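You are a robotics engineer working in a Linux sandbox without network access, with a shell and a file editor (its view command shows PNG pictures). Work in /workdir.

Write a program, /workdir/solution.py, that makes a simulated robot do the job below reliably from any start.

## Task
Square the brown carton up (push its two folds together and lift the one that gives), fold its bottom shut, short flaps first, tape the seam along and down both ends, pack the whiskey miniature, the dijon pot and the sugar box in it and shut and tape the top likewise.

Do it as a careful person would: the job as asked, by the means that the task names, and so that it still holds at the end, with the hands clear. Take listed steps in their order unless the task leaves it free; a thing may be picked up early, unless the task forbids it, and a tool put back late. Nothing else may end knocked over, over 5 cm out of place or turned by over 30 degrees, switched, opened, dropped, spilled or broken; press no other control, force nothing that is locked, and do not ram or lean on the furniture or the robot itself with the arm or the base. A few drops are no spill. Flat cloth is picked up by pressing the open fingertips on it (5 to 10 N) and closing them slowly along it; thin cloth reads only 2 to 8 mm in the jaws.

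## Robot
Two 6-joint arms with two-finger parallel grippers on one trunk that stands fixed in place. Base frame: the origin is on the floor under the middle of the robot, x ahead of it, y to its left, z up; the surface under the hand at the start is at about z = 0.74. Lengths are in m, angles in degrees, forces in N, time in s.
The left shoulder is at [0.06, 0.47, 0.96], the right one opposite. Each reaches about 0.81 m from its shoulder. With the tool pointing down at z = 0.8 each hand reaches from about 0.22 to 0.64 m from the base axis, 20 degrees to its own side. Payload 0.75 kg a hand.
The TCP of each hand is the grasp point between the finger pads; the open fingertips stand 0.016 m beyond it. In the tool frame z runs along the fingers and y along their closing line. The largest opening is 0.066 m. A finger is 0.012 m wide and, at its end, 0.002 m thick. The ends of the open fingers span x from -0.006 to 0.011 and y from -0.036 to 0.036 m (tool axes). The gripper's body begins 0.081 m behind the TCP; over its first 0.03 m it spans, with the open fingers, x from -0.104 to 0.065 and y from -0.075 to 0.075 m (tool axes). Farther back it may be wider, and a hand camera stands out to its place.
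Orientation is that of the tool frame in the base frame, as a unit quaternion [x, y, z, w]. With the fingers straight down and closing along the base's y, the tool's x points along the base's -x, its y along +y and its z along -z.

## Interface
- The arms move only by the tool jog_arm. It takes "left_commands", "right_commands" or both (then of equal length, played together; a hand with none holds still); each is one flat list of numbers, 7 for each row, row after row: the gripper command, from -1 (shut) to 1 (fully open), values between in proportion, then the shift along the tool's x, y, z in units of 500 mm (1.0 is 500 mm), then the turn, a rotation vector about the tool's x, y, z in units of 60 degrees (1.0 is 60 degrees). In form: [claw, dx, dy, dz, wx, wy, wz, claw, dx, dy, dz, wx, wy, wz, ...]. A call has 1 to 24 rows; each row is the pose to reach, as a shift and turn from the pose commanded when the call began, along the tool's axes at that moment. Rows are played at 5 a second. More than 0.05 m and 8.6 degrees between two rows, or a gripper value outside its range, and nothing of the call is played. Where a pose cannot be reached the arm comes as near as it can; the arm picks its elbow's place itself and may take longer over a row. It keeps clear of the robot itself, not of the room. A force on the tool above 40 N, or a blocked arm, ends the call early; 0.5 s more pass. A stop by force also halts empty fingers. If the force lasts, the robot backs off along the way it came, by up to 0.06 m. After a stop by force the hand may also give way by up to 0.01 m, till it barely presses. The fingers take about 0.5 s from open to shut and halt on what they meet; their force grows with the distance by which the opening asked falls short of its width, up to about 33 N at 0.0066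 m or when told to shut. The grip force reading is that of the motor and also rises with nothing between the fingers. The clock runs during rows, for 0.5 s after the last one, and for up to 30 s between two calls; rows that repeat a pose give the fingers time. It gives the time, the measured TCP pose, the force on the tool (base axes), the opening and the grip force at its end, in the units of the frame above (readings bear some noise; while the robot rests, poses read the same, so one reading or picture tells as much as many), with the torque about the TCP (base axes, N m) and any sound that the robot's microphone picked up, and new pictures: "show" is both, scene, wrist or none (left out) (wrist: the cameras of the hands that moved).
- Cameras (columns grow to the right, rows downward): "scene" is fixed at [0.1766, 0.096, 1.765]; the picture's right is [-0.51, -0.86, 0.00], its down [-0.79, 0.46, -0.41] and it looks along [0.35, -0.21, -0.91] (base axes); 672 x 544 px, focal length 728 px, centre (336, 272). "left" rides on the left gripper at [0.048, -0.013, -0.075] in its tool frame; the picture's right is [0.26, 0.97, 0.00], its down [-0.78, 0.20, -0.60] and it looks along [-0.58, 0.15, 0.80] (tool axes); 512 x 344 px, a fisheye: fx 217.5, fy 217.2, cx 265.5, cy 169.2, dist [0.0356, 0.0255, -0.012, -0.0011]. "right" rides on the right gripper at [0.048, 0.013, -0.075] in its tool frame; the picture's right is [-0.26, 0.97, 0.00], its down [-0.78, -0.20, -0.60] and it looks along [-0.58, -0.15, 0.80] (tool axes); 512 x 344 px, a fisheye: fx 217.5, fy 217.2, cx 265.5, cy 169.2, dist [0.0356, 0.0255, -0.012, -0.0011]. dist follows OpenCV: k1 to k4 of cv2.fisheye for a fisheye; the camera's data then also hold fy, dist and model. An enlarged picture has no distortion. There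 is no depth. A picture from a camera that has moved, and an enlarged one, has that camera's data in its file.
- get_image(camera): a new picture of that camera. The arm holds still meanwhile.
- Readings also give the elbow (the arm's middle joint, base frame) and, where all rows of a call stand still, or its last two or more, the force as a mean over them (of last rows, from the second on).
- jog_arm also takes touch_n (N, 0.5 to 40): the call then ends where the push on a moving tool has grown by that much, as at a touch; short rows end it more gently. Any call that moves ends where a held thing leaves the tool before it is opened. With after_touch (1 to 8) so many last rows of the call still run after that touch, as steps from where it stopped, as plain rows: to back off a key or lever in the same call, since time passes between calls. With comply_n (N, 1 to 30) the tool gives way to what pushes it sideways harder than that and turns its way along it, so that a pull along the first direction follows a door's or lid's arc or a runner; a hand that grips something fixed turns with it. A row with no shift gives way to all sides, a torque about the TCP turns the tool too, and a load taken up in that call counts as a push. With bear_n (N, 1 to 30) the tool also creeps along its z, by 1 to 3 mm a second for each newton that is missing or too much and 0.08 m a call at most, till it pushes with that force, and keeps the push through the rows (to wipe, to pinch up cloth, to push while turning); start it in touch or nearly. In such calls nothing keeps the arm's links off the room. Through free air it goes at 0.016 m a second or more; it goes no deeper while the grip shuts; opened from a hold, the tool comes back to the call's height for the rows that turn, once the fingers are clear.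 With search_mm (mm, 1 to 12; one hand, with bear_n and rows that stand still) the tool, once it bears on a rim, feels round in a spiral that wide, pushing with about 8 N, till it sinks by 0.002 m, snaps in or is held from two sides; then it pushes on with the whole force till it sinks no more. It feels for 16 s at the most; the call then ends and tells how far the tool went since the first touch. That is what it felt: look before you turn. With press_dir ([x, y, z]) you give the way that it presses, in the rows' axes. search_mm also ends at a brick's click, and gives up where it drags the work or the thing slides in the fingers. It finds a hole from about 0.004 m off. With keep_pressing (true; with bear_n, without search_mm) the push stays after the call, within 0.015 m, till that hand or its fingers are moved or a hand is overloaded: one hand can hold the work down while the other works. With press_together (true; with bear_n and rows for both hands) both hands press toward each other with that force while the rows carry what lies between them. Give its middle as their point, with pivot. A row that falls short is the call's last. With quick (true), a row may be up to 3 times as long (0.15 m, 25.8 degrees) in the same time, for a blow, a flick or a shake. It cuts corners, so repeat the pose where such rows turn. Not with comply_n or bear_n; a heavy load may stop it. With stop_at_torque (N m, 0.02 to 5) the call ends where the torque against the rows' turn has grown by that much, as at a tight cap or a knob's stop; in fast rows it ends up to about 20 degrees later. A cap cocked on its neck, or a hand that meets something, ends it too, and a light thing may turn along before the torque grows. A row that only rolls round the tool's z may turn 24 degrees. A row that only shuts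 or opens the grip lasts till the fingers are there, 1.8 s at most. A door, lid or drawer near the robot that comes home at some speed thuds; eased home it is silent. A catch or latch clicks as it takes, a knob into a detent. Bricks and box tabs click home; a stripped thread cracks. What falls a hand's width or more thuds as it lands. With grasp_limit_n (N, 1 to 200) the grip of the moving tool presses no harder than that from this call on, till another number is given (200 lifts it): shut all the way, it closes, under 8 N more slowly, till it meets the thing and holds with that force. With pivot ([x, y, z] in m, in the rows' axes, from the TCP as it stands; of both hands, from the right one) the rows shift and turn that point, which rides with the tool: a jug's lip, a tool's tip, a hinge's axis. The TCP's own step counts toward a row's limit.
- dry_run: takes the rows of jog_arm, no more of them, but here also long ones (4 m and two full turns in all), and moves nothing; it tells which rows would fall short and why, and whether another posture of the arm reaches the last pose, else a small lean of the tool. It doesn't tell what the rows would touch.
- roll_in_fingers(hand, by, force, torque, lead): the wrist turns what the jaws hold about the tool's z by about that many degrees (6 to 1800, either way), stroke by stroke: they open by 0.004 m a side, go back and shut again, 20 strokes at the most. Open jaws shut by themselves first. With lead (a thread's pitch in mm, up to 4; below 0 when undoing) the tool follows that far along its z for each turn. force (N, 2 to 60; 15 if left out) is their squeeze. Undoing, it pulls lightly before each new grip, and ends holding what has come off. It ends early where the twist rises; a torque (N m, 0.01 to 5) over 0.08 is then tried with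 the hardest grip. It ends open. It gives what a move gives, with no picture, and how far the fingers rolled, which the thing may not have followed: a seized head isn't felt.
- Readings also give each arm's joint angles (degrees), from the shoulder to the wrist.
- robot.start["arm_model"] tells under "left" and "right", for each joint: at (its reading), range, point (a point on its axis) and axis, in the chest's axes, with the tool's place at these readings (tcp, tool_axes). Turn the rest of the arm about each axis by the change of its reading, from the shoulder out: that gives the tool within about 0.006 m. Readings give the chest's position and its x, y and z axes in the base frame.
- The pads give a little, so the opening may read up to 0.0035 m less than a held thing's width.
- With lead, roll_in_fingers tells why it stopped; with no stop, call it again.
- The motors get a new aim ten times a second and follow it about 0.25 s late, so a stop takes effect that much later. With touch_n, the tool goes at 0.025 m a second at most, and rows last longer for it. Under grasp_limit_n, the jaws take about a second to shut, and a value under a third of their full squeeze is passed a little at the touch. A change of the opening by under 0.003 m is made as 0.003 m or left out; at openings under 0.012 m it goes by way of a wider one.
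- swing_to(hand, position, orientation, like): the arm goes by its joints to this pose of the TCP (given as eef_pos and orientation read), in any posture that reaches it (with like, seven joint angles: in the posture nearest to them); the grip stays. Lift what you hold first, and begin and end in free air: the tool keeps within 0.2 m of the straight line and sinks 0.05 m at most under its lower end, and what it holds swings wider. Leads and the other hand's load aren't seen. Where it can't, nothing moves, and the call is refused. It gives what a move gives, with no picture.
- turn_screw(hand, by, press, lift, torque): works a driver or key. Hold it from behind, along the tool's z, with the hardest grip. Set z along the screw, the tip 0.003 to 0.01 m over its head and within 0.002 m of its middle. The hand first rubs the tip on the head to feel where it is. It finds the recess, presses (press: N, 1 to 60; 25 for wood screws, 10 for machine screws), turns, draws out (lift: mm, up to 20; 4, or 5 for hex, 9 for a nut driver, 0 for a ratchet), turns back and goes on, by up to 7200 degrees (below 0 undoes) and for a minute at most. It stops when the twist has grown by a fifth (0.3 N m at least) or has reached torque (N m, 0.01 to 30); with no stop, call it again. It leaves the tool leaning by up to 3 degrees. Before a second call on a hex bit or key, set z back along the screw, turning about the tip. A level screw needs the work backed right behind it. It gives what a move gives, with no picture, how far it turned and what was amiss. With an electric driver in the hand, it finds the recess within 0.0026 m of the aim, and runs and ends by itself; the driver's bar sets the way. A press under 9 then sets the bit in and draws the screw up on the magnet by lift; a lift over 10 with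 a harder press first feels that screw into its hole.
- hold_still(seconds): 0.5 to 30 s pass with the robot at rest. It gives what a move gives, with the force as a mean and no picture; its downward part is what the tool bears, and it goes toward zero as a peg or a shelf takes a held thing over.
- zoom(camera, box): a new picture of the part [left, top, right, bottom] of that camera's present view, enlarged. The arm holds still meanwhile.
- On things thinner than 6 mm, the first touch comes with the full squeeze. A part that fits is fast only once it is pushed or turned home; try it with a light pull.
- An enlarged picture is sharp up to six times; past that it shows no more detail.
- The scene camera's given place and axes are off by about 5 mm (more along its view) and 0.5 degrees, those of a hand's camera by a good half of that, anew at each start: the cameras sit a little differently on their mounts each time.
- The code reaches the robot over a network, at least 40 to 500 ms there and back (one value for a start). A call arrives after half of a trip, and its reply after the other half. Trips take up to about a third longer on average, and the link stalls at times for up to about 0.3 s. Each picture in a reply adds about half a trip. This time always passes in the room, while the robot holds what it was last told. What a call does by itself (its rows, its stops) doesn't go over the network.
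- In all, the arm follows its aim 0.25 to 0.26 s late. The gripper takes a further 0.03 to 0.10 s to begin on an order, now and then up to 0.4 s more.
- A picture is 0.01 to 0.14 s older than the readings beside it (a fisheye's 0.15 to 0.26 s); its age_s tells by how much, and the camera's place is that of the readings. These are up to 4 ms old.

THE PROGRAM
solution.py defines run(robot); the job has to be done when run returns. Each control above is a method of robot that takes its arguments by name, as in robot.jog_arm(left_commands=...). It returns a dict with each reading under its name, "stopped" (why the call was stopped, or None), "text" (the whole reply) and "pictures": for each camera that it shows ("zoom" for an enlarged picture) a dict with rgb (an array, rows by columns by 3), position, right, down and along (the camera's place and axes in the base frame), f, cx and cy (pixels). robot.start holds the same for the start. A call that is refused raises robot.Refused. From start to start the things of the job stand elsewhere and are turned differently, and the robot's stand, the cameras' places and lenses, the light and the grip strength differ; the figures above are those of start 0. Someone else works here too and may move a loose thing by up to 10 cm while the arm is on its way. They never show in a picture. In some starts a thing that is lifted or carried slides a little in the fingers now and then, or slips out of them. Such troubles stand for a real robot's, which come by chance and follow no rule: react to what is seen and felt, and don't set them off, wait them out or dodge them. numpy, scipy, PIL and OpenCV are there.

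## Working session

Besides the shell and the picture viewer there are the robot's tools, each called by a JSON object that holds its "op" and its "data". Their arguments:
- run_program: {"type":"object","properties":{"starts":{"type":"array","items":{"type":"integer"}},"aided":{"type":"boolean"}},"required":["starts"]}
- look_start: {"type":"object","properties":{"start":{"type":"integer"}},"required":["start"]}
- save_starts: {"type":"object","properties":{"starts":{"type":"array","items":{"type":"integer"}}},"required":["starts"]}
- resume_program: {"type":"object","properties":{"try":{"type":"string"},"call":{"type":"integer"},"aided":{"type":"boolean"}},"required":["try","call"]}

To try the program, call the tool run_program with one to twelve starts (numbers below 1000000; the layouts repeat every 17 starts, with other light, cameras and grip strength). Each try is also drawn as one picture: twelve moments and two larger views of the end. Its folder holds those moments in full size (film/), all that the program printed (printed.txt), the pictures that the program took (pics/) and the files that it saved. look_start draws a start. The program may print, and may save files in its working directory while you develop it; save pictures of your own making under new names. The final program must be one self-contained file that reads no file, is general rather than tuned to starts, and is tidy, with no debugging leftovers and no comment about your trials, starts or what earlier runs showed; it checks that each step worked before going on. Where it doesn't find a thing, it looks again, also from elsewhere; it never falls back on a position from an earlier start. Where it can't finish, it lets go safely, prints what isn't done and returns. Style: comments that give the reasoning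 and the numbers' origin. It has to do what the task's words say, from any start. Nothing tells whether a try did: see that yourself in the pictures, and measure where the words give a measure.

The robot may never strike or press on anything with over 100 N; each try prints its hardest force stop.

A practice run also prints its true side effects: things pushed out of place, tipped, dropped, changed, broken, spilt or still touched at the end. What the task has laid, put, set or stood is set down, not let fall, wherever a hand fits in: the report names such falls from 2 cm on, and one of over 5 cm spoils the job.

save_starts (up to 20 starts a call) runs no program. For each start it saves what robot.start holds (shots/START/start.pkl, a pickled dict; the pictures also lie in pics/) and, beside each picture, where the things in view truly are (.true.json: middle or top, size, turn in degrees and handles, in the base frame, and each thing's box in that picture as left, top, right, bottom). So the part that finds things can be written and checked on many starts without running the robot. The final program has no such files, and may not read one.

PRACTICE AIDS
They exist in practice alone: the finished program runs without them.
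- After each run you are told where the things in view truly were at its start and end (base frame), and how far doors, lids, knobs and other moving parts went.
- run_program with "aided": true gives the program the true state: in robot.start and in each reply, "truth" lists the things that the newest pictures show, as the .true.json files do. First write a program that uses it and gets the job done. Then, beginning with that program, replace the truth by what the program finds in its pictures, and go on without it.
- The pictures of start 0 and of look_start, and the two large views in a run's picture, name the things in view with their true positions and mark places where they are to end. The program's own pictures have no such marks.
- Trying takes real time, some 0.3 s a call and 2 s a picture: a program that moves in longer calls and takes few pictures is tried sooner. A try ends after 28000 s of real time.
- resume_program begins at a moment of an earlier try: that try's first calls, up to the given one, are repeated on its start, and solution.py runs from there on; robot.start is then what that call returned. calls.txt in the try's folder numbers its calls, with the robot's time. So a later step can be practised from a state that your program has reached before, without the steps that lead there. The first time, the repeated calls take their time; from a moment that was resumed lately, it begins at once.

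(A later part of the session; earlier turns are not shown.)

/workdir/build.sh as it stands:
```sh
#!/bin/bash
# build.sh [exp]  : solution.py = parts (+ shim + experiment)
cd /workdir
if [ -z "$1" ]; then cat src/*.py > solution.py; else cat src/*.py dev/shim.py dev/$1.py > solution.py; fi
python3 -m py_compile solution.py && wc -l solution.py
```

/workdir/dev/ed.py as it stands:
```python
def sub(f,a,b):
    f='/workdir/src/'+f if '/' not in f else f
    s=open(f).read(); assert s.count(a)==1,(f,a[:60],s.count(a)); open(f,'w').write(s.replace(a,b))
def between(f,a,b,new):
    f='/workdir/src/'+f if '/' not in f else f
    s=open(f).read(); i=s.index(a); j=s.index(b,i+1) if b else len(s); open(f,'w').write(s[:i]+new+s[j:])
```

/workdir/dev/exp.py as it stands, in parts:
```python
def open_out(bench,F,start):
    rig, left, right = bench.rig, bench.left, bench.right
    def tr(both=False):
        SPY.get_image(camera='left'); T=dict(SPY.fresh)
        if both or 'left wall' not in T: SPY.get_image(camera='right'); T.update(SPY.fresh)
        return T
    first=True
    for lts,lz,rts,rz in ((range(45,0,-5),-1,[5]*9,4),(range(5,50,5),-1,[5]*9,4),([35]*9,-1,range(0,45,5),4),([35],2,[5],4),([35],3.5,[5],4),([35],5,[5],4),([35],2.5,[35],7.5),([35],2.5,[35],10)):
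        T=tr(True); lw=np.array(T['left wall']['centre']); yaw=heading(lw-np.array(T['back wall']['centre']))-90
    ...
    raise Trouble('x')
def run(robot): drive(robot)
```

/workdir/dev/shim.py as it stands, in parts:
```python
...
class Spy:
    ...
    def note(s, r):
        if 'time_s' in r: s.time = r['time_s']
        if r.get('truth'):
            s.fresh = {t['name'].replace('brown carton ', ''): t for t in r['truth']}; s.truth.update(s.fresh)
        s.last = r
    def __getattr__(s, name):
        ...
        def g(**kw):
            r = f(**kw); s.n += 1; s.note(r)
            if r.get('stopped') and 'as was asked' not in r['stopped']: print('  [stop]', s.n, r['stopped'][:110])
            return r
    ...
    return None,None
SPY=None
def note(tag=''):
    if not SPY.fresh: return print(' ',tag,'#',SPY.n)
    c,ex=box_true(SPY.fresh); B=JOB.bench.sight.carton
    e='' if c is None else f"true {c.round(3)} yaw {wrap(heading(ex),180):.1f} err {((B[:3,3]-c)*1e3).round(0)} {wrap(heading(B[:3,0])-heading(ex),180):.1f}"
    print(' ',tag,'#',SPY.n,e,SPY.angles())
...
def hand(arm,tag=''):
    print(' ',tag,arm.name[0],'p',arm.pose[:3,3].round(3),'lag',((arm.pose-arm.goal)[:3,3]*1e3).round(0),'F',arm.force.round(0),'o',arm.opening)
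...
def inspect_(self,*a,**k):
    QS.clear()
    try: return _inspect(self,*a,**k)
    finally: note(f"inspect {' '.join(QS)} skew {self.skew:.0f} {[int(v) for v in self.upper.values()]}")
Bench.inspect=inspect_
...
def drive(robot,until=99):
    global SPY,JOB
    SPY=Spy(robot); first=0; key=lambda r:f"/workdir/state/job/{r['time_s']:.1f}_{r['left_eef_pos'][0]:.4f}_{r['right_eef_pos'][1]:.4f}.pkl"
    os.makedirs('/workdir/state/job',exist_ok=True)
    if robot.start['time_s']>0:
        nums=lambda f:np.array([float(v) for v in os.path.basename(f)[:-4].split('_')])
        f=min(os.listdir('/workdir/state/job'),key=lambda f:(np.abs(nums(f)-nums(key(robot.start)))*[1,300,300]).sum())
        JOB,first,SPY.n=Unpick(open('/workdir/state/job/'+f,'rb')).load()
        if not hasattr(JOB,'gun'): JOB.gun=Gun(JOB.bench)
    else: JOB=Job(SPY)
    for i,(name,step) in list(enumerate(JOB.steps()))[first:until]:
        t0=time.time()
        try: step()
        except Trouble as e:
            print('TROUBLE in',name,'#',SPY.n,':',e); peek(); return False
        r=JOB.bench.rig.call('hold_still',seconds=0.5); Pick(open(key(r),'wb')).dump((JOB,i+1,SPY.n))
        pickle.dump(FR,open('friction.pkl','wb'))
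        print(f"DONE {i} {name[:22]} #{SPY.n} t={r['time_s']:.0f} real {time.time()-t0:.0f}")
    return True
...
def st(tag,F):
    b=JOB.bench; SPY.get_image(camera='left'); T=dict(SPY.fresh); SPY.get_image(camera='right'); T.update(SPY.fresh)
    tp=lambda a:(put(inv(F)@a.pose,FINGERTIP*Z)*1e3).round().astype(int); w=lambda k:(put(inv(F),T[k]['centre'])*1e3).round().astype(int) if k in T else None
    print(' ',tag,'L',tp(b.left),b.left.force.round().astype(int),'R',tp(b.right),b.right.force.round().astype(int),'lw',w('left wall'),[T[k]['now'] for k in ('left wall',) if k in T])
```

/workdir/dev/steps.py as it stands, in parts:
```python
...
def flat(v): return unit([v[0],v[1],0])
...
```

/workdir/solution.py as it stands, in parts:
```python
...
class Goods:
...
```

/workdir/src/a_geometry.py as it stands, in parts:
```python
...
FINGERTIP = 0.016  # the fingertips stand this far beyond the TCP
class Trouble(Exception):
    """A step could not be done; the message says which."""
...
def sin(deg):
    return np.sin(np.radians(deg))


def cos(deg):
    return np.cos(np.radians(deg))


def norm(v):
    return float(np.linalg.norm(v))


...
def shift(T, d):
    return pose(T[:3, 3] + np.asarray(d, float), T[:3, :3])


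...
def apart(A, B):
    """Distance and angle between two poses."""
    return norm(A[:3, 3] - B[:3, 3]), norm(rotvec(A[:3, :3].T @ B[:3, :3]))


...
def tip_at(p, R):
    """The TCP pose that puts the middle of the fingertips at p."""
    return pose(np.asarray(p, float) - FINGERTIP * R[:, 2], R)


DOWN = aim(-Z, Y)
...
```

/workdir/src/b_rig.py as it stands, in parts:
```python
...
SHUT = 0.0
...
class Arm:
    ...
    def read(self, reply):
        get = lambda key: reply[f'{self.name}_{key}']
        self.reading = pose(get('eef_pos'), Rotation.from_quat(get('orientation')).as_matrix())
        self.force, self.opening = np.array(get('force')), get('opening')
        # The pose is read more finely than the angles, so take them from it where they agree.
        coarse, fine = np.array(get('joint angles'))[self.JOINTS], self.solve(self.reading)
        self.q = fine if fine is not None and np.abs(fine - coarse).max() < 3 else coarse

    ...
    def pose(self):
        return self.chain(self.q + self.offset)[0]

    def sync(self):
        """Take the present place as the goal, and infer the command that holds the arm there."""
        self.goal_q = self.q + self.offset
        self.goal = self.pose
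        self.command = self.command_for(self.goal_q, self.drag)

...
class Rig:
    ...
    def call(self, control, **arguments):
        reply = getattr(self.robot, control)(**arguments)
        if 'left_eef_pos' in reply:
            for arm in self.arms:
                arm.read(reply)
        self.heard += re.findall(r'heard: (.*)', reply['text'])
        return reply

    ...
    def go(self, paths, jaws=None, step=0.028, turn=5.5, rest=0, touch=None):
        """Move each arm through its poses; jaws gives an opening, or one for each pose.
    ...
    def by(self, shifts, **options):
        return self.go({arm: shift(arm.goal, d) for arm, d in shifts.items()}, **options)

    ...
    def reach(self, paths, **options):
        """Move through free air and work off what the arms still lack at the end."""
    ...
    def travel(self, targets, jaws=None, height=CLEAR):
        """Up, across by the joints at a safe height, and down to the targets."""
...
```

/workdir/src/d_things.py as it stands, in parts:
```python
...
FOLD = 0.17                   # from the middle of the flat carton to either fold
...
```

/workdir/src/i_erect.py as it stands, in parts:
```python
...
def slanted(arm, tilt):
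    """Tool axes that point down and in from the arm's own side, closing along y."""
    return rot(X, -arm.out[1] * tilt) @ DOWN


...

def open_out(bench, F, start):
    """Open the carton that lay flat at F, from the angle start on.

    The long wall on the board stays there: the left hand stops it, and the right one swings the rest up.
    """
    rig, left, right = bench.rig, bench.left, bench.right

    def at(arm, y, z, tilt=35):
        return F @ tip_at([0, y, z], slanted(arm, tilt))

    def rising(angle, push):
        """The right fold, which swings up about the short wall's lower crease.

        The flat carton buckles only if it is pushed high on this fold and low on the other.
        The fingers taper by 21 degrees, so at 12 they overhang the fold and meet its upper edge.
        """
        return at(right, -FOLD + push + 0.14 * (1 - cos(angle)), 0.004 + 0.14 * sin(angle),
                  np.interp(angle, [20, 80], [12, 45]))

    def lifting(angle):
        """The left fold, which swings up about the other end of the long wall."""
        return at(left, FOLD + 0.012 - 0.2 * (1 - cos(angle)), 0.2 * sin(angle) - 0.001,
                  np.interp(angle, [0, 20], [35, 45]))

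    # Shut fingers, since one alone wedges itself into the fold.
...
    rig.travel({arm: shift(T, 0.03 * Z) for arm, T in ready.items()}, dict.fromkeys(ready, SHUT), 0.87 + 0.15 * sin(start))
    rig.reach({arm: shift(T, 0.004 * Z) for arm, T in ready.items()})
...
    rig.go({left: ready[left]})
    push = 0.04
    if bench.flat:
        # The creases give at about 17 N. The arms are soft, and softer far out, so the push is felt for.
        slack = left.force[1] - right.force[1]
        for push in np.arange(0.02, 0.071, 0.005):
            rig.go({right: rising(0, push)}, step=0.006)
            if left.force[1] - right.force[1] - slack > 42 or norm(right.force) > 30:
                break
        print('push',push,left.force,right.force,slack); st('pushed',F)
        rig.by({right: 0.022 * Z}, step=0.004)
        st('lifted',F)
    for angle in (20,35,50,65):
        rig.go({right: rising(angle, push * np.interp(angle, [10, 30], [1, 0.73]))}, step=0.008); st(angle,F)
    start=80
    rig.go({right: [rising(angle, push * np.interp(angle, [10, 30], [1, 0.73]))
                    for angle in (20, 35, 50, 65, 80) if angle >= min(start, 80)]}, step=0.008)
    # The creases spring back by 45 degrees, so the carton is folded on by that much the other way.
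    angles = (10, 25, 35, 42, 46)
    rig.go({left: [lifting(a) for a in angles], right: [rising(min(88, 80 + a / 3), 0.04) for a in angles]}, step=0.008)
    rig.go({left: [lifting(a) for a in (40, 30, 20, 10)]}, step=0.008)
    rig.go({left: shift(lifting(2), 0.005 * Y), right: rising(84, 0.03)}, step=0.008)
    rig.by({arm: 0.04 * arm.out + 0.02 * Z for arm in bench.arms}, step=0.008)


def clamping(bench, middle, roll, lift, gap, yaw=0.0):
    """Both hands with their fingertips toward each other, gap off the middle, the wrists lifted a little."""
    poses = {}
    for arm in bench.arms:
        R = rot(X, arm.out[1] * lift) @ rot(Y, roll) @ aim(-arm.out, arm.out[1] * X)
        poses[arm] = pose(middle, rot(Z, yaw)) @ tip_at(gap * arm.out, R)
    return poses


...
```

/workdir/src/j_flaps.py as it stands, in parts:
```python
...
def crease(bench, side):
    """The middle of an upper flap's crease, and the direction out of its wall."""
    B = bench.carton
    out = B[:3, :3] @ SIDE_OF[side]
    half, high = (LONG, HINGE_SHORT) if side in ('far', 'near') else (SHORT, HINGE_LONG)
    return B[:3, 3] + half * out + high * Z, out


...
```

{"op": "resume_program", "data": {"try": "067_start26", "call": 186, "aided": true}}

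```text
start 26: the program ran to its end; ended at 488 s after 221 calls; force stops 0; side effects: parcel is still touched; picture: runs/070_start26/film.png
truly, at the start (base frame, m): brown carton middle [0.428, -0.157, 0.754], turned -90.0 degrees; whiskey miniature middle [0.345, 0.157, 0.792], turned 141.0 degrees; brown carton inside top [0.383, -0.157, 0.825], turned -90.0 degrees; dijon pot middle [0.476, 0.256, 0.766], turned -2.0 degrees; sugar box middle [0.598, 0.102, 0.791], turned 97.0 degrees; brown carton left bottom flap middle [0.346, -0.127, 0.76], turned to 0.0 degrees (shut 90.0, open 0.0); brown carton front bottom flap middle [0.342, -0.157, 0.754], turned to 0.0 degrees (shut 90.0, open 0.0); brown carton back bottom flap middle [0.342, -0.297, 0.763], turned to 0.0 degrees (shut 90.0, open 0.0); brown carton left wall middle [0.428, -0.127, 0.76], turned to 2.0 degrees (shut 90.0, open 0.0); brown carton back wall middle [0.428, -0.297, 0.763], turned to 178.0 degrees (shut 90.0, open 0.0); grey packing board middle [0.453, -0.227, 0.746], turned -90.0 degrees; brown carton left top flap middle [0.511, -0.127, 0.76], turned to 0.0 degrees (shut 90.0, open 0.0); brown carton front top flap middle [0.514, -0.157, 0.754], turned to 0.0 degrees (shut 90.0, open 0.0); brown carton back top flap middle [0.514, -0.297, 0.763], turned to 0.0 degrees (shut 90.0, open 0.0)
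truly, at the end (base frame, m): brown carton middle [0.402, 0.152, 0.779], turned -80.0 degrees; whiskey miniature middle [0.304, 0.461, 0.78], turned 141.0 degrees; brown carton inside top [0.359, 0.136, 0.85], turned -80.0 degrees; dijon pot middle [0.426, 0.468, 0.773], turned -45.0 degrees; sugar box middle [0.544, 0.461, 0.779], turned 100.0 degrees; brown carton left wall middle [0.397, 0.181, 0.789], turned to 2.0 degrees (shut 90.0, open 0.0); grey packing board middle [0.453, -0.227, 0.746], turned -90.0 degrees; brown carton left bottom flap middle [0.316, 0.167, 0.788], turned to 0.0 degrees (shut 90.0, open 0.0); brown carton left top flap middle [0.478, 0.195, 0.79], turned to -0.0 degrees (shut 90.0, open 0.0); brown carton right wall middle [0.432, -0.014, 0.76], turned to 2.0 degrees (shut 90.0, open 0.0); brown carton front bottom flap middle [0.317, 0.137, 0.778], turned to 0.4 degrees (shut 90.0, open 0.0); brown carton front top flap middle [0.487, 0.167, 0.78], turned to 0.3 degrees (shut 90.0, open 0.0); brown carton right bottom flap middle [0.351, -0.029, 0.76], turned to 0.4 degrees (shut 90.0, open 0.0); brown carton back wall middle [0.427, 0.015, 0.77], turned to 178.0 degrees (shut 90.0, open 0.0); brown carton back bottom flap middle [0.342, -0.001, 0.77], turned to 0.0 degrees (shut 90.0, open 0.0); brown carton back top flap middle [0.512, 0.03, 0.771], turned to -0.0 degrees (shut 90.0, open 0.0)
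truly, parts that move: brown carton left bottom flap turns from 90 (shut) to 0 (open) degrees: 0 at the start, 0 to 0 on the way, 0 at the end; brown carton front bottom flap turns from 90 (shut) to 0 (open) degrees: 0 at the start, 0 to 0.6 on the way, 0.4 at the end; brown carton back bottom flap turns from 90 (shut) to 0 (open) degrees: 0 at the start, 0 to 0 on the way, 0 at the end; brown carton left wall turns from 90 (shut) to 0 (open) degrees: 2 at the start, 2 to 10.4 on the way, 2 at the end; brown carton back wall turns from 90 (shut) to 0 (open) degrees: 178 at the start, 169.6 to 178 on the way, 178 at the end; brown carton left top flap turns from 90 (shut) to 0 (open) degrees: 0 at the start, 0 to 0 on the way, -0 at the end; brown carton front top flap turns from 90 (shut) to 0 (open) degrees: 0 at the start, 0 to 0.4 on the way, 0.3 at the end; brown carton back top flap turns from 90 (shut) to 0 (open) degrees: 0 at the start, 0 to 0 on the way, -0 at the end
  inspect l0.69 r0.66 s0.68 skew 0 [0, 0, 0, 0] # 225  backB=0 backT=0 backW=178 frontB=0 frontT=0 leftB=0 leftT=0 leftW=2
-1 4 z0 -2.4 2.9 ang 10.4 lwz 19 45,5:26/20 30,5:22/16 25,5:25/16
-1 4 z0 -1.8 5.7 ang 3.3 lwz 14 5,5:26/18 25,5:10/17 30,5:11/17
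-1 4 z0 -1.9 5.0 ang 8.7 lwz 17 35,0:26/18 35,30:25/20 35,35:24/19
2 4 z0 1.1 4.5 ang 2.0 lwz 12 35,5:24/18
3.5 4 z0 1.9 4.8 ang 2.0 lwz 12 35,5:24/25
5 4 z0 2.8 4.9 ang 2.0 lwz 12 35,5:25/28
2.5 7.5 z0 2.9 8.8 ang 2.0 lwz 13 35,35:4/6
2.5 10 z0 2.8 9.9 ang 2.0 lwz 13 35,35:4/7
TROUBLE in squaring the carton up # 406 : x
   # 407 true [0.414 0.082 0.774] yaw -79.8 err [  -2. -195.  -22.] 79.2 backB=0 backT=-0 backW=178 frontB=0 frontT=0 leftB=0 leftT=-0 leftW=2 rightB=0 rightW=2
```

```bash
cd /workdir && python3 - <<'E'
exec(open('/workdir/dev/ed.py').read())
between('i_erect.py','''def open_out(''','''def clamping(''','''def open_out(bench, F, start):
    """Open the carton that lay flat at F, from the angle start on.

    The long wall on the board stays there: the left hand stops it, and the right one swings the rest up.
    """
    rig, left, right = bench.rig, bench.left, bench.right

    def at(arm, y, z, tilt):
        return F @ tip_at([0, y, z], slanted(arm, tilt))

    def rising(angle, push):
        """The right fold, which swings up about the short wall's lower crease."""
        return at(right, -FOLD + push + 0.14 * (1 - cos(angle)), 0.004 + 0.14 * sin(angle),
                  np.interp(angle, [30, 80], [5, 45]))

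    def lifting(angle, tilt=35):
        """The left fold, which swings up about the other end of the long wall."""
        return at(left, FOLD + 0.012 - 0.2 * (1 - cos(angle)), 0.2 * sin(angle) - 0.001, tilt + min(10, angle / 2))

    def press(angle, push, force):
        """The arms are soft, and softer far out, so how far to push is felt for."""
        while push < 0.07 and norm(right.force) < force:
            push += 0.004
            rig.go({right: rising(angle, push)}, step=0.006)
        return push

    def buckle():
        """The flat carton gives only while it is pushed at the very creases, to a millimetre.

        So the left fingers roll over the fold's edge, which leads the push past that spot:
        they taper by 21 degrees, and lie flat on the edge at about 25.
        """
        rig.go({right: rising(0, 0.015)}, step=0.006)
        push = press(0, 0.015, 26)
        rig.go({right: rising(9, push)}, step=0.004)
        push = press(9, push, 25)
        st(push,F)
        rig.go({left: [lifting(0, 19), lifting(0, 30)]}, turn=1)
        st('rolled',F)
        # Lifted to 35 degrees, the fold comes 16 mm nearer than that of a carton that has stayed flat.
        rig.go({right: [rising(20, push - 0.005), rising(35, push - 0.016)]}, step=0.004)
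        st('35',F)
        if apart(*(arm.pose @ pose(FINGERTIP * Z) for arm in bench.arms))[0] < 2 * FOLD - 0.004:
            return True
        rig.go({right: [rising(20, push - 0.005), rising(3, push - 0.005), rising(1, -0.02)]}, step=0.008)
        return False

    # Shut fingers, since one alone wedges itself into the fold.
    ready = {left: lifting(0), right: rising(start, -0.02)}
    rig.travel({arm: shift(T, 0.03 * Z) for arm, T in ready.items()}, dict.fromkeys(ready, SHUT),
               Goods.LOW + 0.15 * sin(start))
    rig.reach({arm: shift(T, 0.004 * Z) for arm, T in ready.items()})
    rig.reach({left: shift(ready[left], 0.001 * Z), right: rising(start, -0.012)})
    rig.go({left: ready[left]})
    if start or buckle():
        rig.go({right: [rising(a, 0.035) for a in (20, 35, 50, 65, 80) if a >= min(start or 50, 80)]}, step=0.008)
        # The creases spring back by 45 degrees, so the carton is folded on by that much the other way.
        angles = (10, 25, 35, 42, 46)
        rig.go({left: [lifting(a) for a in angles], right: [rising(min(88, 80 + a / 3), 0.04) for a in angles]},
               step=0.008)
        rig.go({left: [lifting(a) for a in (40, 30, 20, 10)]}, step=0.008)
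        rig.go({left: shift(lifting(2), 0.005 * Y), right: rising(84, 0.03)}, step=0.008)
    rig.by({arm: 0.04 * arm.out + 0.02 * Z for arm in bench.arms}, step=0.008)


''')
open('/workdir/dev/exp.py','w').write('def run(robot):\n    drive(robot,7)\n')
s=open('/workdir/dev/shim.py').read()
s=s.replace('''    finally: note(f"inspect''','''    finally: QUIET or note(f"inspect''').replace("SPY=None","SPY=None; QUIET=False")
s=s.replace('''        print(f"DONE {i} {name[:22]} #{SPY.n} t={r['time_s']:.0f} real {time.time()-t0:.0f}")''','''        print(f"D{i}#{SPY.n}",end=' ' if QUIET else '\\n')''')
s=s.replace("if r.get('stopped') and 'as was asked' not in r['stopped']: print('  [stop]', s.n, r['stopped'][:110])","if r.get('stopped') and 'as was asked' not in r['stopped'] and not ('left the tool' in r['stopped'] and not JOB.bench.left.holding and not JOB.bench.right.holding): print('  [stop]', s.n, r['stopped'][:90])")
open('/workdir/dev/shim.py','w').write(s)
open('/workdir/dev/exp.py','w').write('QUIET=True\ndef run(robot):\n    drive(robot,7)\n')
E
./build.sh exp
```

```text
1891 solution.py
```

{"op": "run_program", "data": {"starts": [19,22,26], "aided": true}}

```text
start 19: the program ran to its end; ended at 704 s after 443 calls; force stops 0; side effects: none; picture: runs/071_start19/film.png
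truly, at the start (base frame, m): brown carton middle [0.321, -0.087, 0.754], turned -90.0 degrees; whiskey miniature middle [0.225, 0.2, 0.792], turned -15.0 degrees; brown carton inside top [0.277, -0.087, 0.825], turned -90.0 degrees; dijon pot middle [0.394, 0.209, 0.785], turned -51.0 degrees; sugar box middle [0.505, 0.086, 0.791], turned -151.0 degrees; brown carton left wall middle [0.321, -0.057, 0.76], turned to 2.0 degrees (shut 90.0, open 0.0); brown carton left top flap middle [0.404, -0.056, 0.76], turned to 0.0 degrees (shut 90.0, open 0.0); brown carton front top flap middle [0.408, -0.087, 0.754], turned to 0.0 degrees (shut 90.0, open 0.0); grey packing board middle [0.347, -0.157, 0.746], turned -90.0 degrees; brown carton left bottom flap middle [0.239, -0.057, 0.76], turned to 0.0 degrees (shut 90.0, open 0.0); brown carton back wall middle [0.322, -0.227, 0.763], turned to 178.0 degrees (shut 90.0, open 0.0); brown carton front bottom flap middle [0.235, -0.087, 0.754], turned to 0.0 degrees (shut 90.0, open 0.0); brown carton back top flap middle [0.408, -0.226, 0.763], turned to 0.0 degrees (shut 90.0, open 0.0); brown carton back bottom flap middle [0.236, -0.227, 0.763], turned to 0.0 degrees (shut 90.0, open 0.0); carton leaflet middle [0.671, -0.151, 0.873], turned -88.0 degrees; red tape gun middle [0.347, -0.472, 0.781], turned 0.0 degrees
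truly, at the end (base frame, m): brown carton middle [0.369, -0.001, 0.754], turned -89.0 degrees; whiskey miniature middle [0.313, 0.458, 0.78], turned -15.0 degrees; brown carton inside top [0.325, -0.002, 0.825], turned -89.0 degrees; dijon pot middle [0.435, 0.456, 0.773], turned -51.0 degrees; sugar box middle [0.555, 0.452, 0.779], turned -141.0 degrees; brown carton back wall middle [0.372, -0.137, 0.791], turned to 166.1 degrees (shut 90.0, open 0.0); brown carton back bottom flap middle [0.285, -0.138, 0.791], turned to 0.1 degrees (shut 90.0, open 0.0); brown carton left wall middle [0.369, 0.032, 0.774], turned to 13.9 degrees (shut 90.0, open 0.0); brown carton back top flap middle [0.458, -0.135, 0.791], turned to 0.1 degrees (shut 90.0, open 0.0); brown carton right bottom flap middle [0.29, -0.171, 0.771], turned to -0.1 degrees (shut 90.0, open 0.0); brown carton left bottom flap middle [0.286, 0.03, 0.774], turned to 0.0 degrees (shut 90.0, open 0.0); brown carton left top flap middle [0.451, 0.033, 0.774], turned to 0.0 degrees (shut 90.0, open 0.0); grey packing board middle [0.347, -0.157, 0.746], turned -90.0 degrees; brown carton front bottom flap middle [0.283, -0.002, 0.754], turned to 0.0 degrees (shut 90.0, open 0.0); brown carton front top flap middle [0.455, 0.001, 0.754], turned to 0.0 degrees (shut 90.0, open 0.0); carton leaflet middle [0.671, -0.151, 0.873], turned -88.0 degrees
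truly, parts that move: brown carton left wall turns from 90 (shut) to 0 (open) degrees: 2 at the start, 2 to 43.3 on the way, 13.9 at the end; brown carton left top flap turns from 90 (shut) to 0 (open) degrees: 0 at the start, 0 to 0 on the way, 0 at the end; brown carton front top flap turns from 90 (shut) to 0 (open) degrees: 0 at the start, 0 to 0.1 on the way, 0 at the end; brown carton left bottom flap turns from 90 (shut) to 0 (open) degrees: 0 at the start, 0 to 0 on the way, 0 at the end; brown carton back wall turns from 90 (shut) to 0 (open) degrees: 178 at the start, 136.7 to 178 on the way, 166.1 at the end; brown carton front bottom flap turns from 90 (shut) to 0 (open) degrees: 0 at the start, 0 to 0.1 on the way, 0 at the end; brown carton back top flap turns from 90 (shut) to 0 (open) degrees: 0 at the start, 0 to 0.1 on the way, 0.1 at the end; brown carton back bottom flap turns from 90 (shut) to 0 (open) degrees: 0 at the start, 0 to 0.1 on the way, 0.1 at the end
D0#72 D1#169   0.031 L [  4 186  -1] [ 0 12 15] R [   4 -160   21] [ -8 -27   2] lw [ -1 113  14] [2.0]
  rolled L [  6 191  -1] [6 9 2] R [   3 -154   21] [ -3 -18   4] lw [  0 119  14] [2.0]
  35 L [  6 192  -1] [ 3  8 -2] R [   5 -143   85] [  1 -13  -3] lw [  1 122  28] [2.0]
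  0.031 L [  3 187  -1] [-1 10  9] R [   2 -158   22] [ -7 -24   3] lw [  0 114  14] [2.0]
  rolled L [  8 192   0] [ 5  9 -2] R [   1 -152   23] [ -4 -16   3] lw [  3 120  14] [2.0]
  35 L [  7 193  -1] [ 4  8 -2] R [   5 -141   85] [ -1 -11  -4] lw [  3 122  27] [2.0]
  0.031 L [  1 184  -1] [-2  8 14] R [   3 -161   19] [ -8 -28   3] lw [ -2 111  14] [2.0]
  rolled L [  7 192   0] [ 6  8 -2] R [   2 -153   20] [ -3 -17   3] lw [  2 119  14] [2.0]
  35 L [  7 193  -1] [ 4  8 -2] R [   6 -141   84] [ -1 -10  -3] lw [  3 122  27] [2.0]
  0.031 L [  7 186  -1] [-4 14 13] R [   5 -160   22] [ -6 -27   4] lw [  2 112  13] [2.0]
  rolled L [  8 191  -1] [7 7 1] R [   3 -153   22] [ -3 -19   4] lw [  2 119  18] [10.0]
  35 L [  6 189   0] [ 3  4 -2] R [   4 -135   86] [ 3 -3 -4] lw [  1 126  44] [29.1]
TROUBLE in squaring the carton up # 442 : the carton does not stay square
   # 443 true [ 0.37  -0.069  0.772] yaw -88.9 err [4. 1. 0.] 0.2 backB=0 backT=0 backW=166 frontB=0 frontT=0 leftB=0 leftT=0 leftW=14 rightB=-0

start 22: the program ran to its end; ended at 258 s after 168 calls; force stops 0; side effects: none; picture: runs/071_start22/film.png
truly, at the start (base frame, m): whiskey miniature middle [0.428, 0.197, 0.792], turned 85.0 degrees; brown carton inside top [0.428, -0.029, 0.825], turned -90.0 degrees; dijon pot middle [0.527, 0.251, 0.785], turned -83.0 degrees; sugar box middle [0.621, 0.118, 0.791], turned 100.0 degrees; brown carton back bottom flap middle [0.385, -0.169, 0.763], turned to 0.0 degrees (shut 90.0, open 0.0); brown carton front bottom flap middle [0.386, -0.029, 0.754], turned to 0.0 degrees (shut 90.0, open 0.0); brown carton left bottom flap middle [0.39, 0.001, 0.76], turned to 0.0 degrees (shut 90.0, open 0.0); brown carton back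 wall middle [0.472, -0.169, 0.763], turned to 178.0 degrees (shut 90.0, open 0.0); brown carton left wall middle [0.472, 0.001, 0.76], turned to 2.0 degrees (shut 90.0, open 0.0); grey packing board middle [0.497, -0.099, 0.746], turned -90.0 degrees; brown carton back top flap middle [0.558, -0.17, 0.763], turned to 0.0 degrees (shut 90.0, open 0.0); brown carton front top flap middle [0.559, -0.03, 0.754], turned to 0.0 degrees (shut 90.0, open 0.0); brown carton left top flap middle [0.555, 0.0, 0.76], turned to 0.0 degrees (shut 90.0, open 0.0); red tape gun middle [0.494, -0.414, 0.781], turned 0.0 degrees
truly, at the end (base frame, m): brown carton middle [0.472, -0.029, 0.754], turned -90.0 degrees; whiskey miniature middle [0.308, 0.461, 0.78], turned 86.0 degrees; brown carton inside top [0.428, -0.029, 0.825], turned -90.0 degrees; dijon pot middle [0.426, 0.462, 0.773], turned -82.0 degrees; sugar box middle [0.644, 0.024, 0.791], turned 105.0 degrees; brown carton left top flap middle [0.555, 0.0, 0.76], turned to 0.0 degrees (shut 90.0, open 0.0); brown carton left wall middle [0.472, 0.001, 0.76], turned to 2.0 degrees (shut 90.0, open 0.0); brown carton front top flap middle [0.559, -0.03, 0.754], turned to 0.0 degrees (shut 90.0, open 0.0); brown carton left bottom flap middle [0.39, 0.001, 0.76], turned to 0.0 degrees (shut 90.0, open 0.0); brown carton front bottom flap middle [0.386, -0.029, 0.754], turned to 0.0 degrees (shut 90.0, open 0.0); grey packing board middle [0.497, -0.099, 0.746], turned -90.0 degrees; brown carton back top flap middle [0.558, -0.17, 0.763], turned to 0.0 degrees (shut 90.0, open 0.0); brown carton back wall middle [0.472, -0.169, 0.763], turned to 178.0 degrees (shut 90.0, open 0.0); carton leaflet middle [0.804, -0.111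, 0.873], turned -88.0 degrees; brown carton right top flap middle [0.554, -0.2, 0.756], turned to -0.0 degrees (shut 90.0, open 0.0); brown carton right wall middle [0.471, -0.199, 0.756], turned to 2.0 degrees (shut 90.0, open 0.0)
truly, parts that move: brown carton back bottom flap turns from 90 (shut) to 0 (open) degrees: 0 at the start, 0 to 0 on the way, 0 at the end; brown carton front bottom flap turns from 90 (shut) to 0 (open) degrees: 0 at the start, 0 to 0 on the way, 0 at the end; brown carton left bottom flap turns from 90 (shut) to 0 (open) degrees: 0 at the start, 0 to 0 on the way, 0 at the end; brown carton back wall turns from 90 (shut) to 0 (open) degrees: 178 at the start, 178 to 178 on the way, 178 at the end; brown carton left wall turns from 90 (shut) to 0 (open) degrees: 2 at the start, 2 to 2 on the way, 2 at the end; brown carton back top flap turns from 90 (shut) to 0 (open) degrees: 0 at the start, 0 to 0 on the way, 0 at the end; brown carton front top flap turns from 90 (shut) to 0 (open) degrees: 0 at the start, 0 to 0 on the way, 0 at the end; brown carton left top flap turns from 90 (shut) to 0 (open) degrees: 0 at the start, 0 to 0 on the way, 0 at the end
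D0#68 TROUBLE in setting the goods aside # 167 : the hand cannot get at the sugar box
   # 168 true [ 0.472 -0.099  0.758] yaw 89.7 err [-1. -3. -6.] 89.6 backB=0 backT=0 backW=178 frontB=0 frontT=0 leftB=0 leftT=0 leftW=2 rightW=2

start 26: the program ran to its end; ended at 141 s after 98 calls; force stops 1, the hardest at 40 N; side effects: parcel whiskey is still touched; picture: runs/071_start26/film.png
truly, at the start (base frame, m): brown carton middle [0.428, -0.157, 0.754], turned -90.0 degrees; whiskey miniature middle [0.345, 0.157, 0.792], turned 141.0 degrees; brown carton inside top [0.383, -0.157, 0.825], turned -90.0 degrees; dijon pot middle [0.476, 0.256, 0.766], turned -2.0 degrees; sugar box middle [0.598, 0.102, 0.791], turned 97.0 degrees; brown carton left bottom flap middle [0.346, -0.127, 0.76], turned to 0.0 degrees (shut 90.0, open 0.0); brown carton front bottom flap middle [0.342, -0.157, 0.754], turned to 0.0 degrees (shut 90.0, open 0.0); brown carton back bottom flap middle [0.342, -0.297, 0.763], turned to 0.0 degrees (shut 90.0, open 0.0); brown carton left wall middle [0.428, -0.127, 0.76], turned to 2.0 degrees (shut 90.0, open 0.0); brown carton back wall middle [0.428, -0.297, 0.763], turned to 178.0 degrees (shut 90.0, open 0.0); grey packing board middle [0.453, -0.227, 0.746], turned -90.0 degrees; brown carton left top flap middle [0.511, -0.127, 0.76], turned to 0.0 degrees (shut 90.0, open 0.0); brown carton front top flap middle [0.514, -0.157, 0.754], turned to 0.0 degrees (shut 90.0, open 0.0); brown carton back top flap middle [0.514, -0.297, 0.763], turned to 0.0 degrees (shut 90.0, open 0.0)
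truly, at the end (base frame, m): brown carton middle [0.428, -0.157, 0.754], turned -90.0 degrees; whiskey miniature middle [0.303, 0.462, 0.78], turned 141.0 degrees; brown carton inside top [0.383, -0.157, 0.825], turned -90.0 degrees; dijon pot middle [0.476, 0.256, 0.766], turned -2.0 degrees; sugar box middle [0.598, 0.102, 0.791], turned 97.0 degrees; red tape gun middle [0.451, -0.542, 0.781], turned 0.0 degrees
truly, parts that move: brown carton left bottom flap turns from 90 (shut) to 0 (open) degrees: 0 at the start, 0 to 0 on the way, 0 at the end; brown carton front bottom flap turns from 90 (shut) to 0 (open) degrees: 0 at the start, 0 to 0 on the way, 0 at the end; brown carton back bottom flap turns from 90 (shut) to 0 (open) degrees: 0 at the start, 0 to 0 on the way, 0 at the end; brown carton left wall turns from 90 (shut) to 0 (open) degrees: 2 at the start, 2 to 2 on the way, 2 at the end; brown carton back wall turns from 90 (shut) to 0 (open) degrees: 178 at the start, 178 to 178 on the way, 178 at the end; brown carton left top flap turns from 90 (shut) to 0 (open) degrees: 0 at the start, 0 to 0 on the way, 0 at the end; brown carton front top flap turns from 90 (shut) to 0 (open) degrees: 0 at the start, 0 to 0 on the way, 0 at the end; brown carton back top flap turns from 90 (shut) to 0 (open) degrees: 0 at the start, 0 to 0 on the way, 0 at the end
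D0#69   [stop] 97 stopped in row 2 (left hand): the force on the tool passed its limit at 40 N (the readings
TROUBLE in setting the goods aside # 97 : stopped in row 2 (left hand): the force on the tool passed its limit at 40 N (the readings are from after the stop); the commanded pose is now the measured one
   # 98
```

```bash
cd /workdir && tail -8 runs/071_start26/calls.txt | tr '\n' ';'; grep -rh "as was asked" runs/0[0-5]*/printed.txt | cut -c1-400 | sort | uniq -c | sort -rn | head -4
```

```text
91 131.4 s jog_arm;92 134.0 s jog_arm;93 135.3 s jog_arm;94 136.1 s jog_arm;95 138.6 s jog_arm;96 139.5 s jog_arm;97 140.6 s jog_arm;98 140.7 s get_image;      1 stopped in row 2 (right hand): the force on the tool changed by as much as was asked; the commanded pose now lies on the row's line, as far along as the tool got
      1   stopped: stopped in row 2 (right hand): the force on the tool changed by as much as was asked; the commanded pose now lies on the row's line, as far along as the tool got
      1   stopped: stopped in row 2 (right hand): the force on the tool changed by as much as was asked; the 
      1   stopped: stopped in row 2 (left hand): the force on the tool changed by as much as was asked; the c
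```

```bash
cd /workdir && cat > dev/exp.py <<'E'
def run(robot):
    def ex(self):
        rig,a=self.rig,self.arm
        for p in ([0.31,0.33,0.82],[0.5,0.3,0.82]):
            rig.travel({a:pose(p,DOWN)},{a:SHUT}); hand(a,'at')
            rig.by({a:-0.004*Z}); hand(a,'4')
            r=rig.go({a:shift(a.goal,-0.02*Z)},step=0.004,touch=0.5); hand(a,f'false {r}')
            rig.call('hold_still',seconds=1); hand(a,'rest')
            rig.by({a:0.03*Z}); hand(a,'up'); a.sync(); rig.by({a:-0.03*Z}); hand(a,'down')
            r=rig.go({a:shift(a.goal,-0.08*Z)},step=0.004,touch=8); hand(a,f'real {r}')
            rig.call('hold_still',seconds=1); hand(a,'rest')
            rig.by({a:0.04*Z}); hand(a,'up')
        raise Trouble('x')
    Goods.set_aside=ex
    drive(robot)
E
./build.sh exp
```

```text
1903 solution.py
```

{"op": "resume_program", "data": {"try": "071_start19", "call": 72}}

```text
start 19: the program ran to its end; ended at 140 s after 26 calls; force stops 0; side effects: none; picture: runs/072_start19/film.png
truly, at the start (base frame, m): brown carton middle [0.321, -0.087, 0.754], turned -90.0 degrees; whiskey miniature middle [0.225, 0.2, 0.792], turned -15.0 degrees; brown carton inside top [0.277, -0.087, 0.825], turned -90.0 degrees; dijon pot middle [0.394, 0.209, 0.785], turned -51.0 degrees; sugar box middle [0.505, 0.086, 0.791], turned -151.0 degrees; brown carton left wall middle [0.321, -0.057, 0.76], turned to 2.0 degrees (shut 90.0, open 0.0); brown carton left top flap middle [0.404, -0.056, 0.76], turned to 0.0 degrees (shut 90.0, open 0.0); brown carton front top flap middle [0.408, -0.087, 0.754], turned to 0.0 degrees (shut 90.0, open 0.0); grey packing board middle [0.347, -0.157, 0.746], turned -90.0 degrees; brown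 carton left bottom flap middle [0.239, -0.057, 0.76], turned to 0.0 degrees (shut 90.0, open 0.0); brown carton back wall middle [0.322, -0.227, 0.763], turned to 178.0 degrees (shut 90.0, open 0.0); brown carton front bottom flap middle [0.235, -0.087, 0.754], turned to 0.0 degrees (shut 90.0, open 0.0); brown carton back top flap middle [0.408, -0.226, 0.763], turned to 0.0 degrees (shut 90.0, open 0.0); brown carton back bottom flap middle [0.236, -0.227, 0.763], turned to 0.0 degrees (shut 90.0, open 0.0); carton leaflet middle [0.671, -0.151, 0.873], turned -88.0 degrees; red tape gun middle [0.347, -0.472, 0.781], turned 0.0 degrees
truly, at the end (base frame, m): brown carton middle [0.321, -0.087, 0.754], turned -90.0 degrees; whiskey miniature middle [0.225, 0.2, 0.792], turned -15.0 degrees; brown carton inside top [0.277, -0.087, 0.825], turned -90.0 degrees; dijon pot middle [0.394, 0.209, 0.785], turned -51.0 degrees; sugar box middle [0.505, 0.086, 0.791], turned -151.0 degrees; brown carton left top flap middle [0.404, -0.056, 0.76], turned to 0.0 degrees (shut 90.0, open 0.0); brown carton front top flap middle [0.408, -0.087, 0.754], turned to 0.0 degrees (shut 90.0, open 0.0); brown carton left wall middle [0.321, -0.057, 0.76], turned to 2.0 degrees (shut 90.0, open 0.0); red tape gun middle [0.347, -0.472, 0.781], turned 0.0 degrees; brown carton left bottom flap middle [0.239, -0.057, 0.76], turned to 0.0 degrees (shut 90.0, open 0.0)
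truly, parts that move: brown carton left wall turns from 90 (shut) to 0 (open) degrees: 2 at the start, 2 to 2 on the way, 2 at the end; brown carton left top flap turns from 90 (shut) to 0 (open) degrees: 0 at the start, 0 to 0 on the way, 0 at the end; brown carton front top flap turns from 90 (shut) to 0 (open) degrees: 0 at the start, 0 to 0 on the way, 0 at the end; brown carton left bottom flap turns from 90 (shut) to 0 (open) degrees: 0 at the start, 0 to 0 on the way, 0 at the end; brown carton back wall turns from 90 (shut) to 0 (open) degrees: 178 at the start, 178 to 178 on the way, 178 at the end; brown carton front bottom flap turns from 90 (shut) to 0 (open) degrees: 0 at the start, 0 to 0 on the way, 0 at the end; brown carton back top flap turns from 90 (shut) to 0 (open) degrees: 0 at the start, 0 to 0 on the way, 0 at the end; brown carton back bottom flap turns from 90 (shut) to 0 (open) degrees: 0 at the start, 0 to 0 on the way, 0 at the end
  at l p [0.31  0.329 0.82 ] lag [ 0. -1. -0.] F [3. 0. 4.] o 0.0
  4 l p [0.309 0.329 0.816] lag [-1. -1. -0.] F [ 2. -1.  4.] o 0.0
  false True l p [0.31  0.328 0.796] lag [0. 0. 0.] F [ 3. -4. -2.] o 0.0
  rest l p [0.309 0.329 0.796] lag [-0.  0.  0.] F [ 2. -2. -2.] o 0.0
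  up l p [0.308 0.329 0.825] lag [-2.  1. -1.] F [-1.  0. -8.] o 0.0
  down l p [0.309 0.33  0.797] lag [1. 0. 2.] F [ 2. -1.  6.] o 0.0
  real True l p [0.309 0.329 0.755] lag [0. 0. 0.] F [ 1. -1.  7.] o 0.0
  rest l p [0.309 0.329 0.755] lag [-0. -0.  0.] F [ 2. -1.  3.] o 0.0
  up l p [0.308 0.33  0.793] lag [-2.  1. -3.] F [-2. -0. -8.] o 0.0
  at l p [0.501 0.301 0.82 ] lag [ 1.  1. -0.] F [12. -4. -4.] o 0.0
  4 l p [0.5   0.301 0.816] lag [-0.  1. -0.] F [-2.  1.  3.] o 0.0
  false True l p [0.498 0.302 0.814] lag [0. 0. 0.] F [-3.  2.  0.] o 0.0
  rest l p [0.498 0.302 0.814] lag [-0. -0. -0.] F [ 4. -1.  0.] o 0.0
  up l p [0.497 0.303 0.84 ] lag [-2.  0. -4.] F [-1.  0. -6.] o 0.0
  down l p [0.498 0.302 0.812] lag [ 1. -0.  2.] F [ 3. -1.  5.] o 0.0
  real True l p [0.497 0.303 0.755] lag [0. 0. 0.] F [-1.  0.  4.] o 0.0
  rest l p [0.497 0.303 0.755] lag [-0. -0.  0.] F [-0. -0.  2.] o 0.0
  up l p [0.495 0.303 0.791] lag [-2.  1. -3.] F [-1. -1. -5.] o 0.0
TROUBLE in setting the goods aside # 97 : x
   # 98
```

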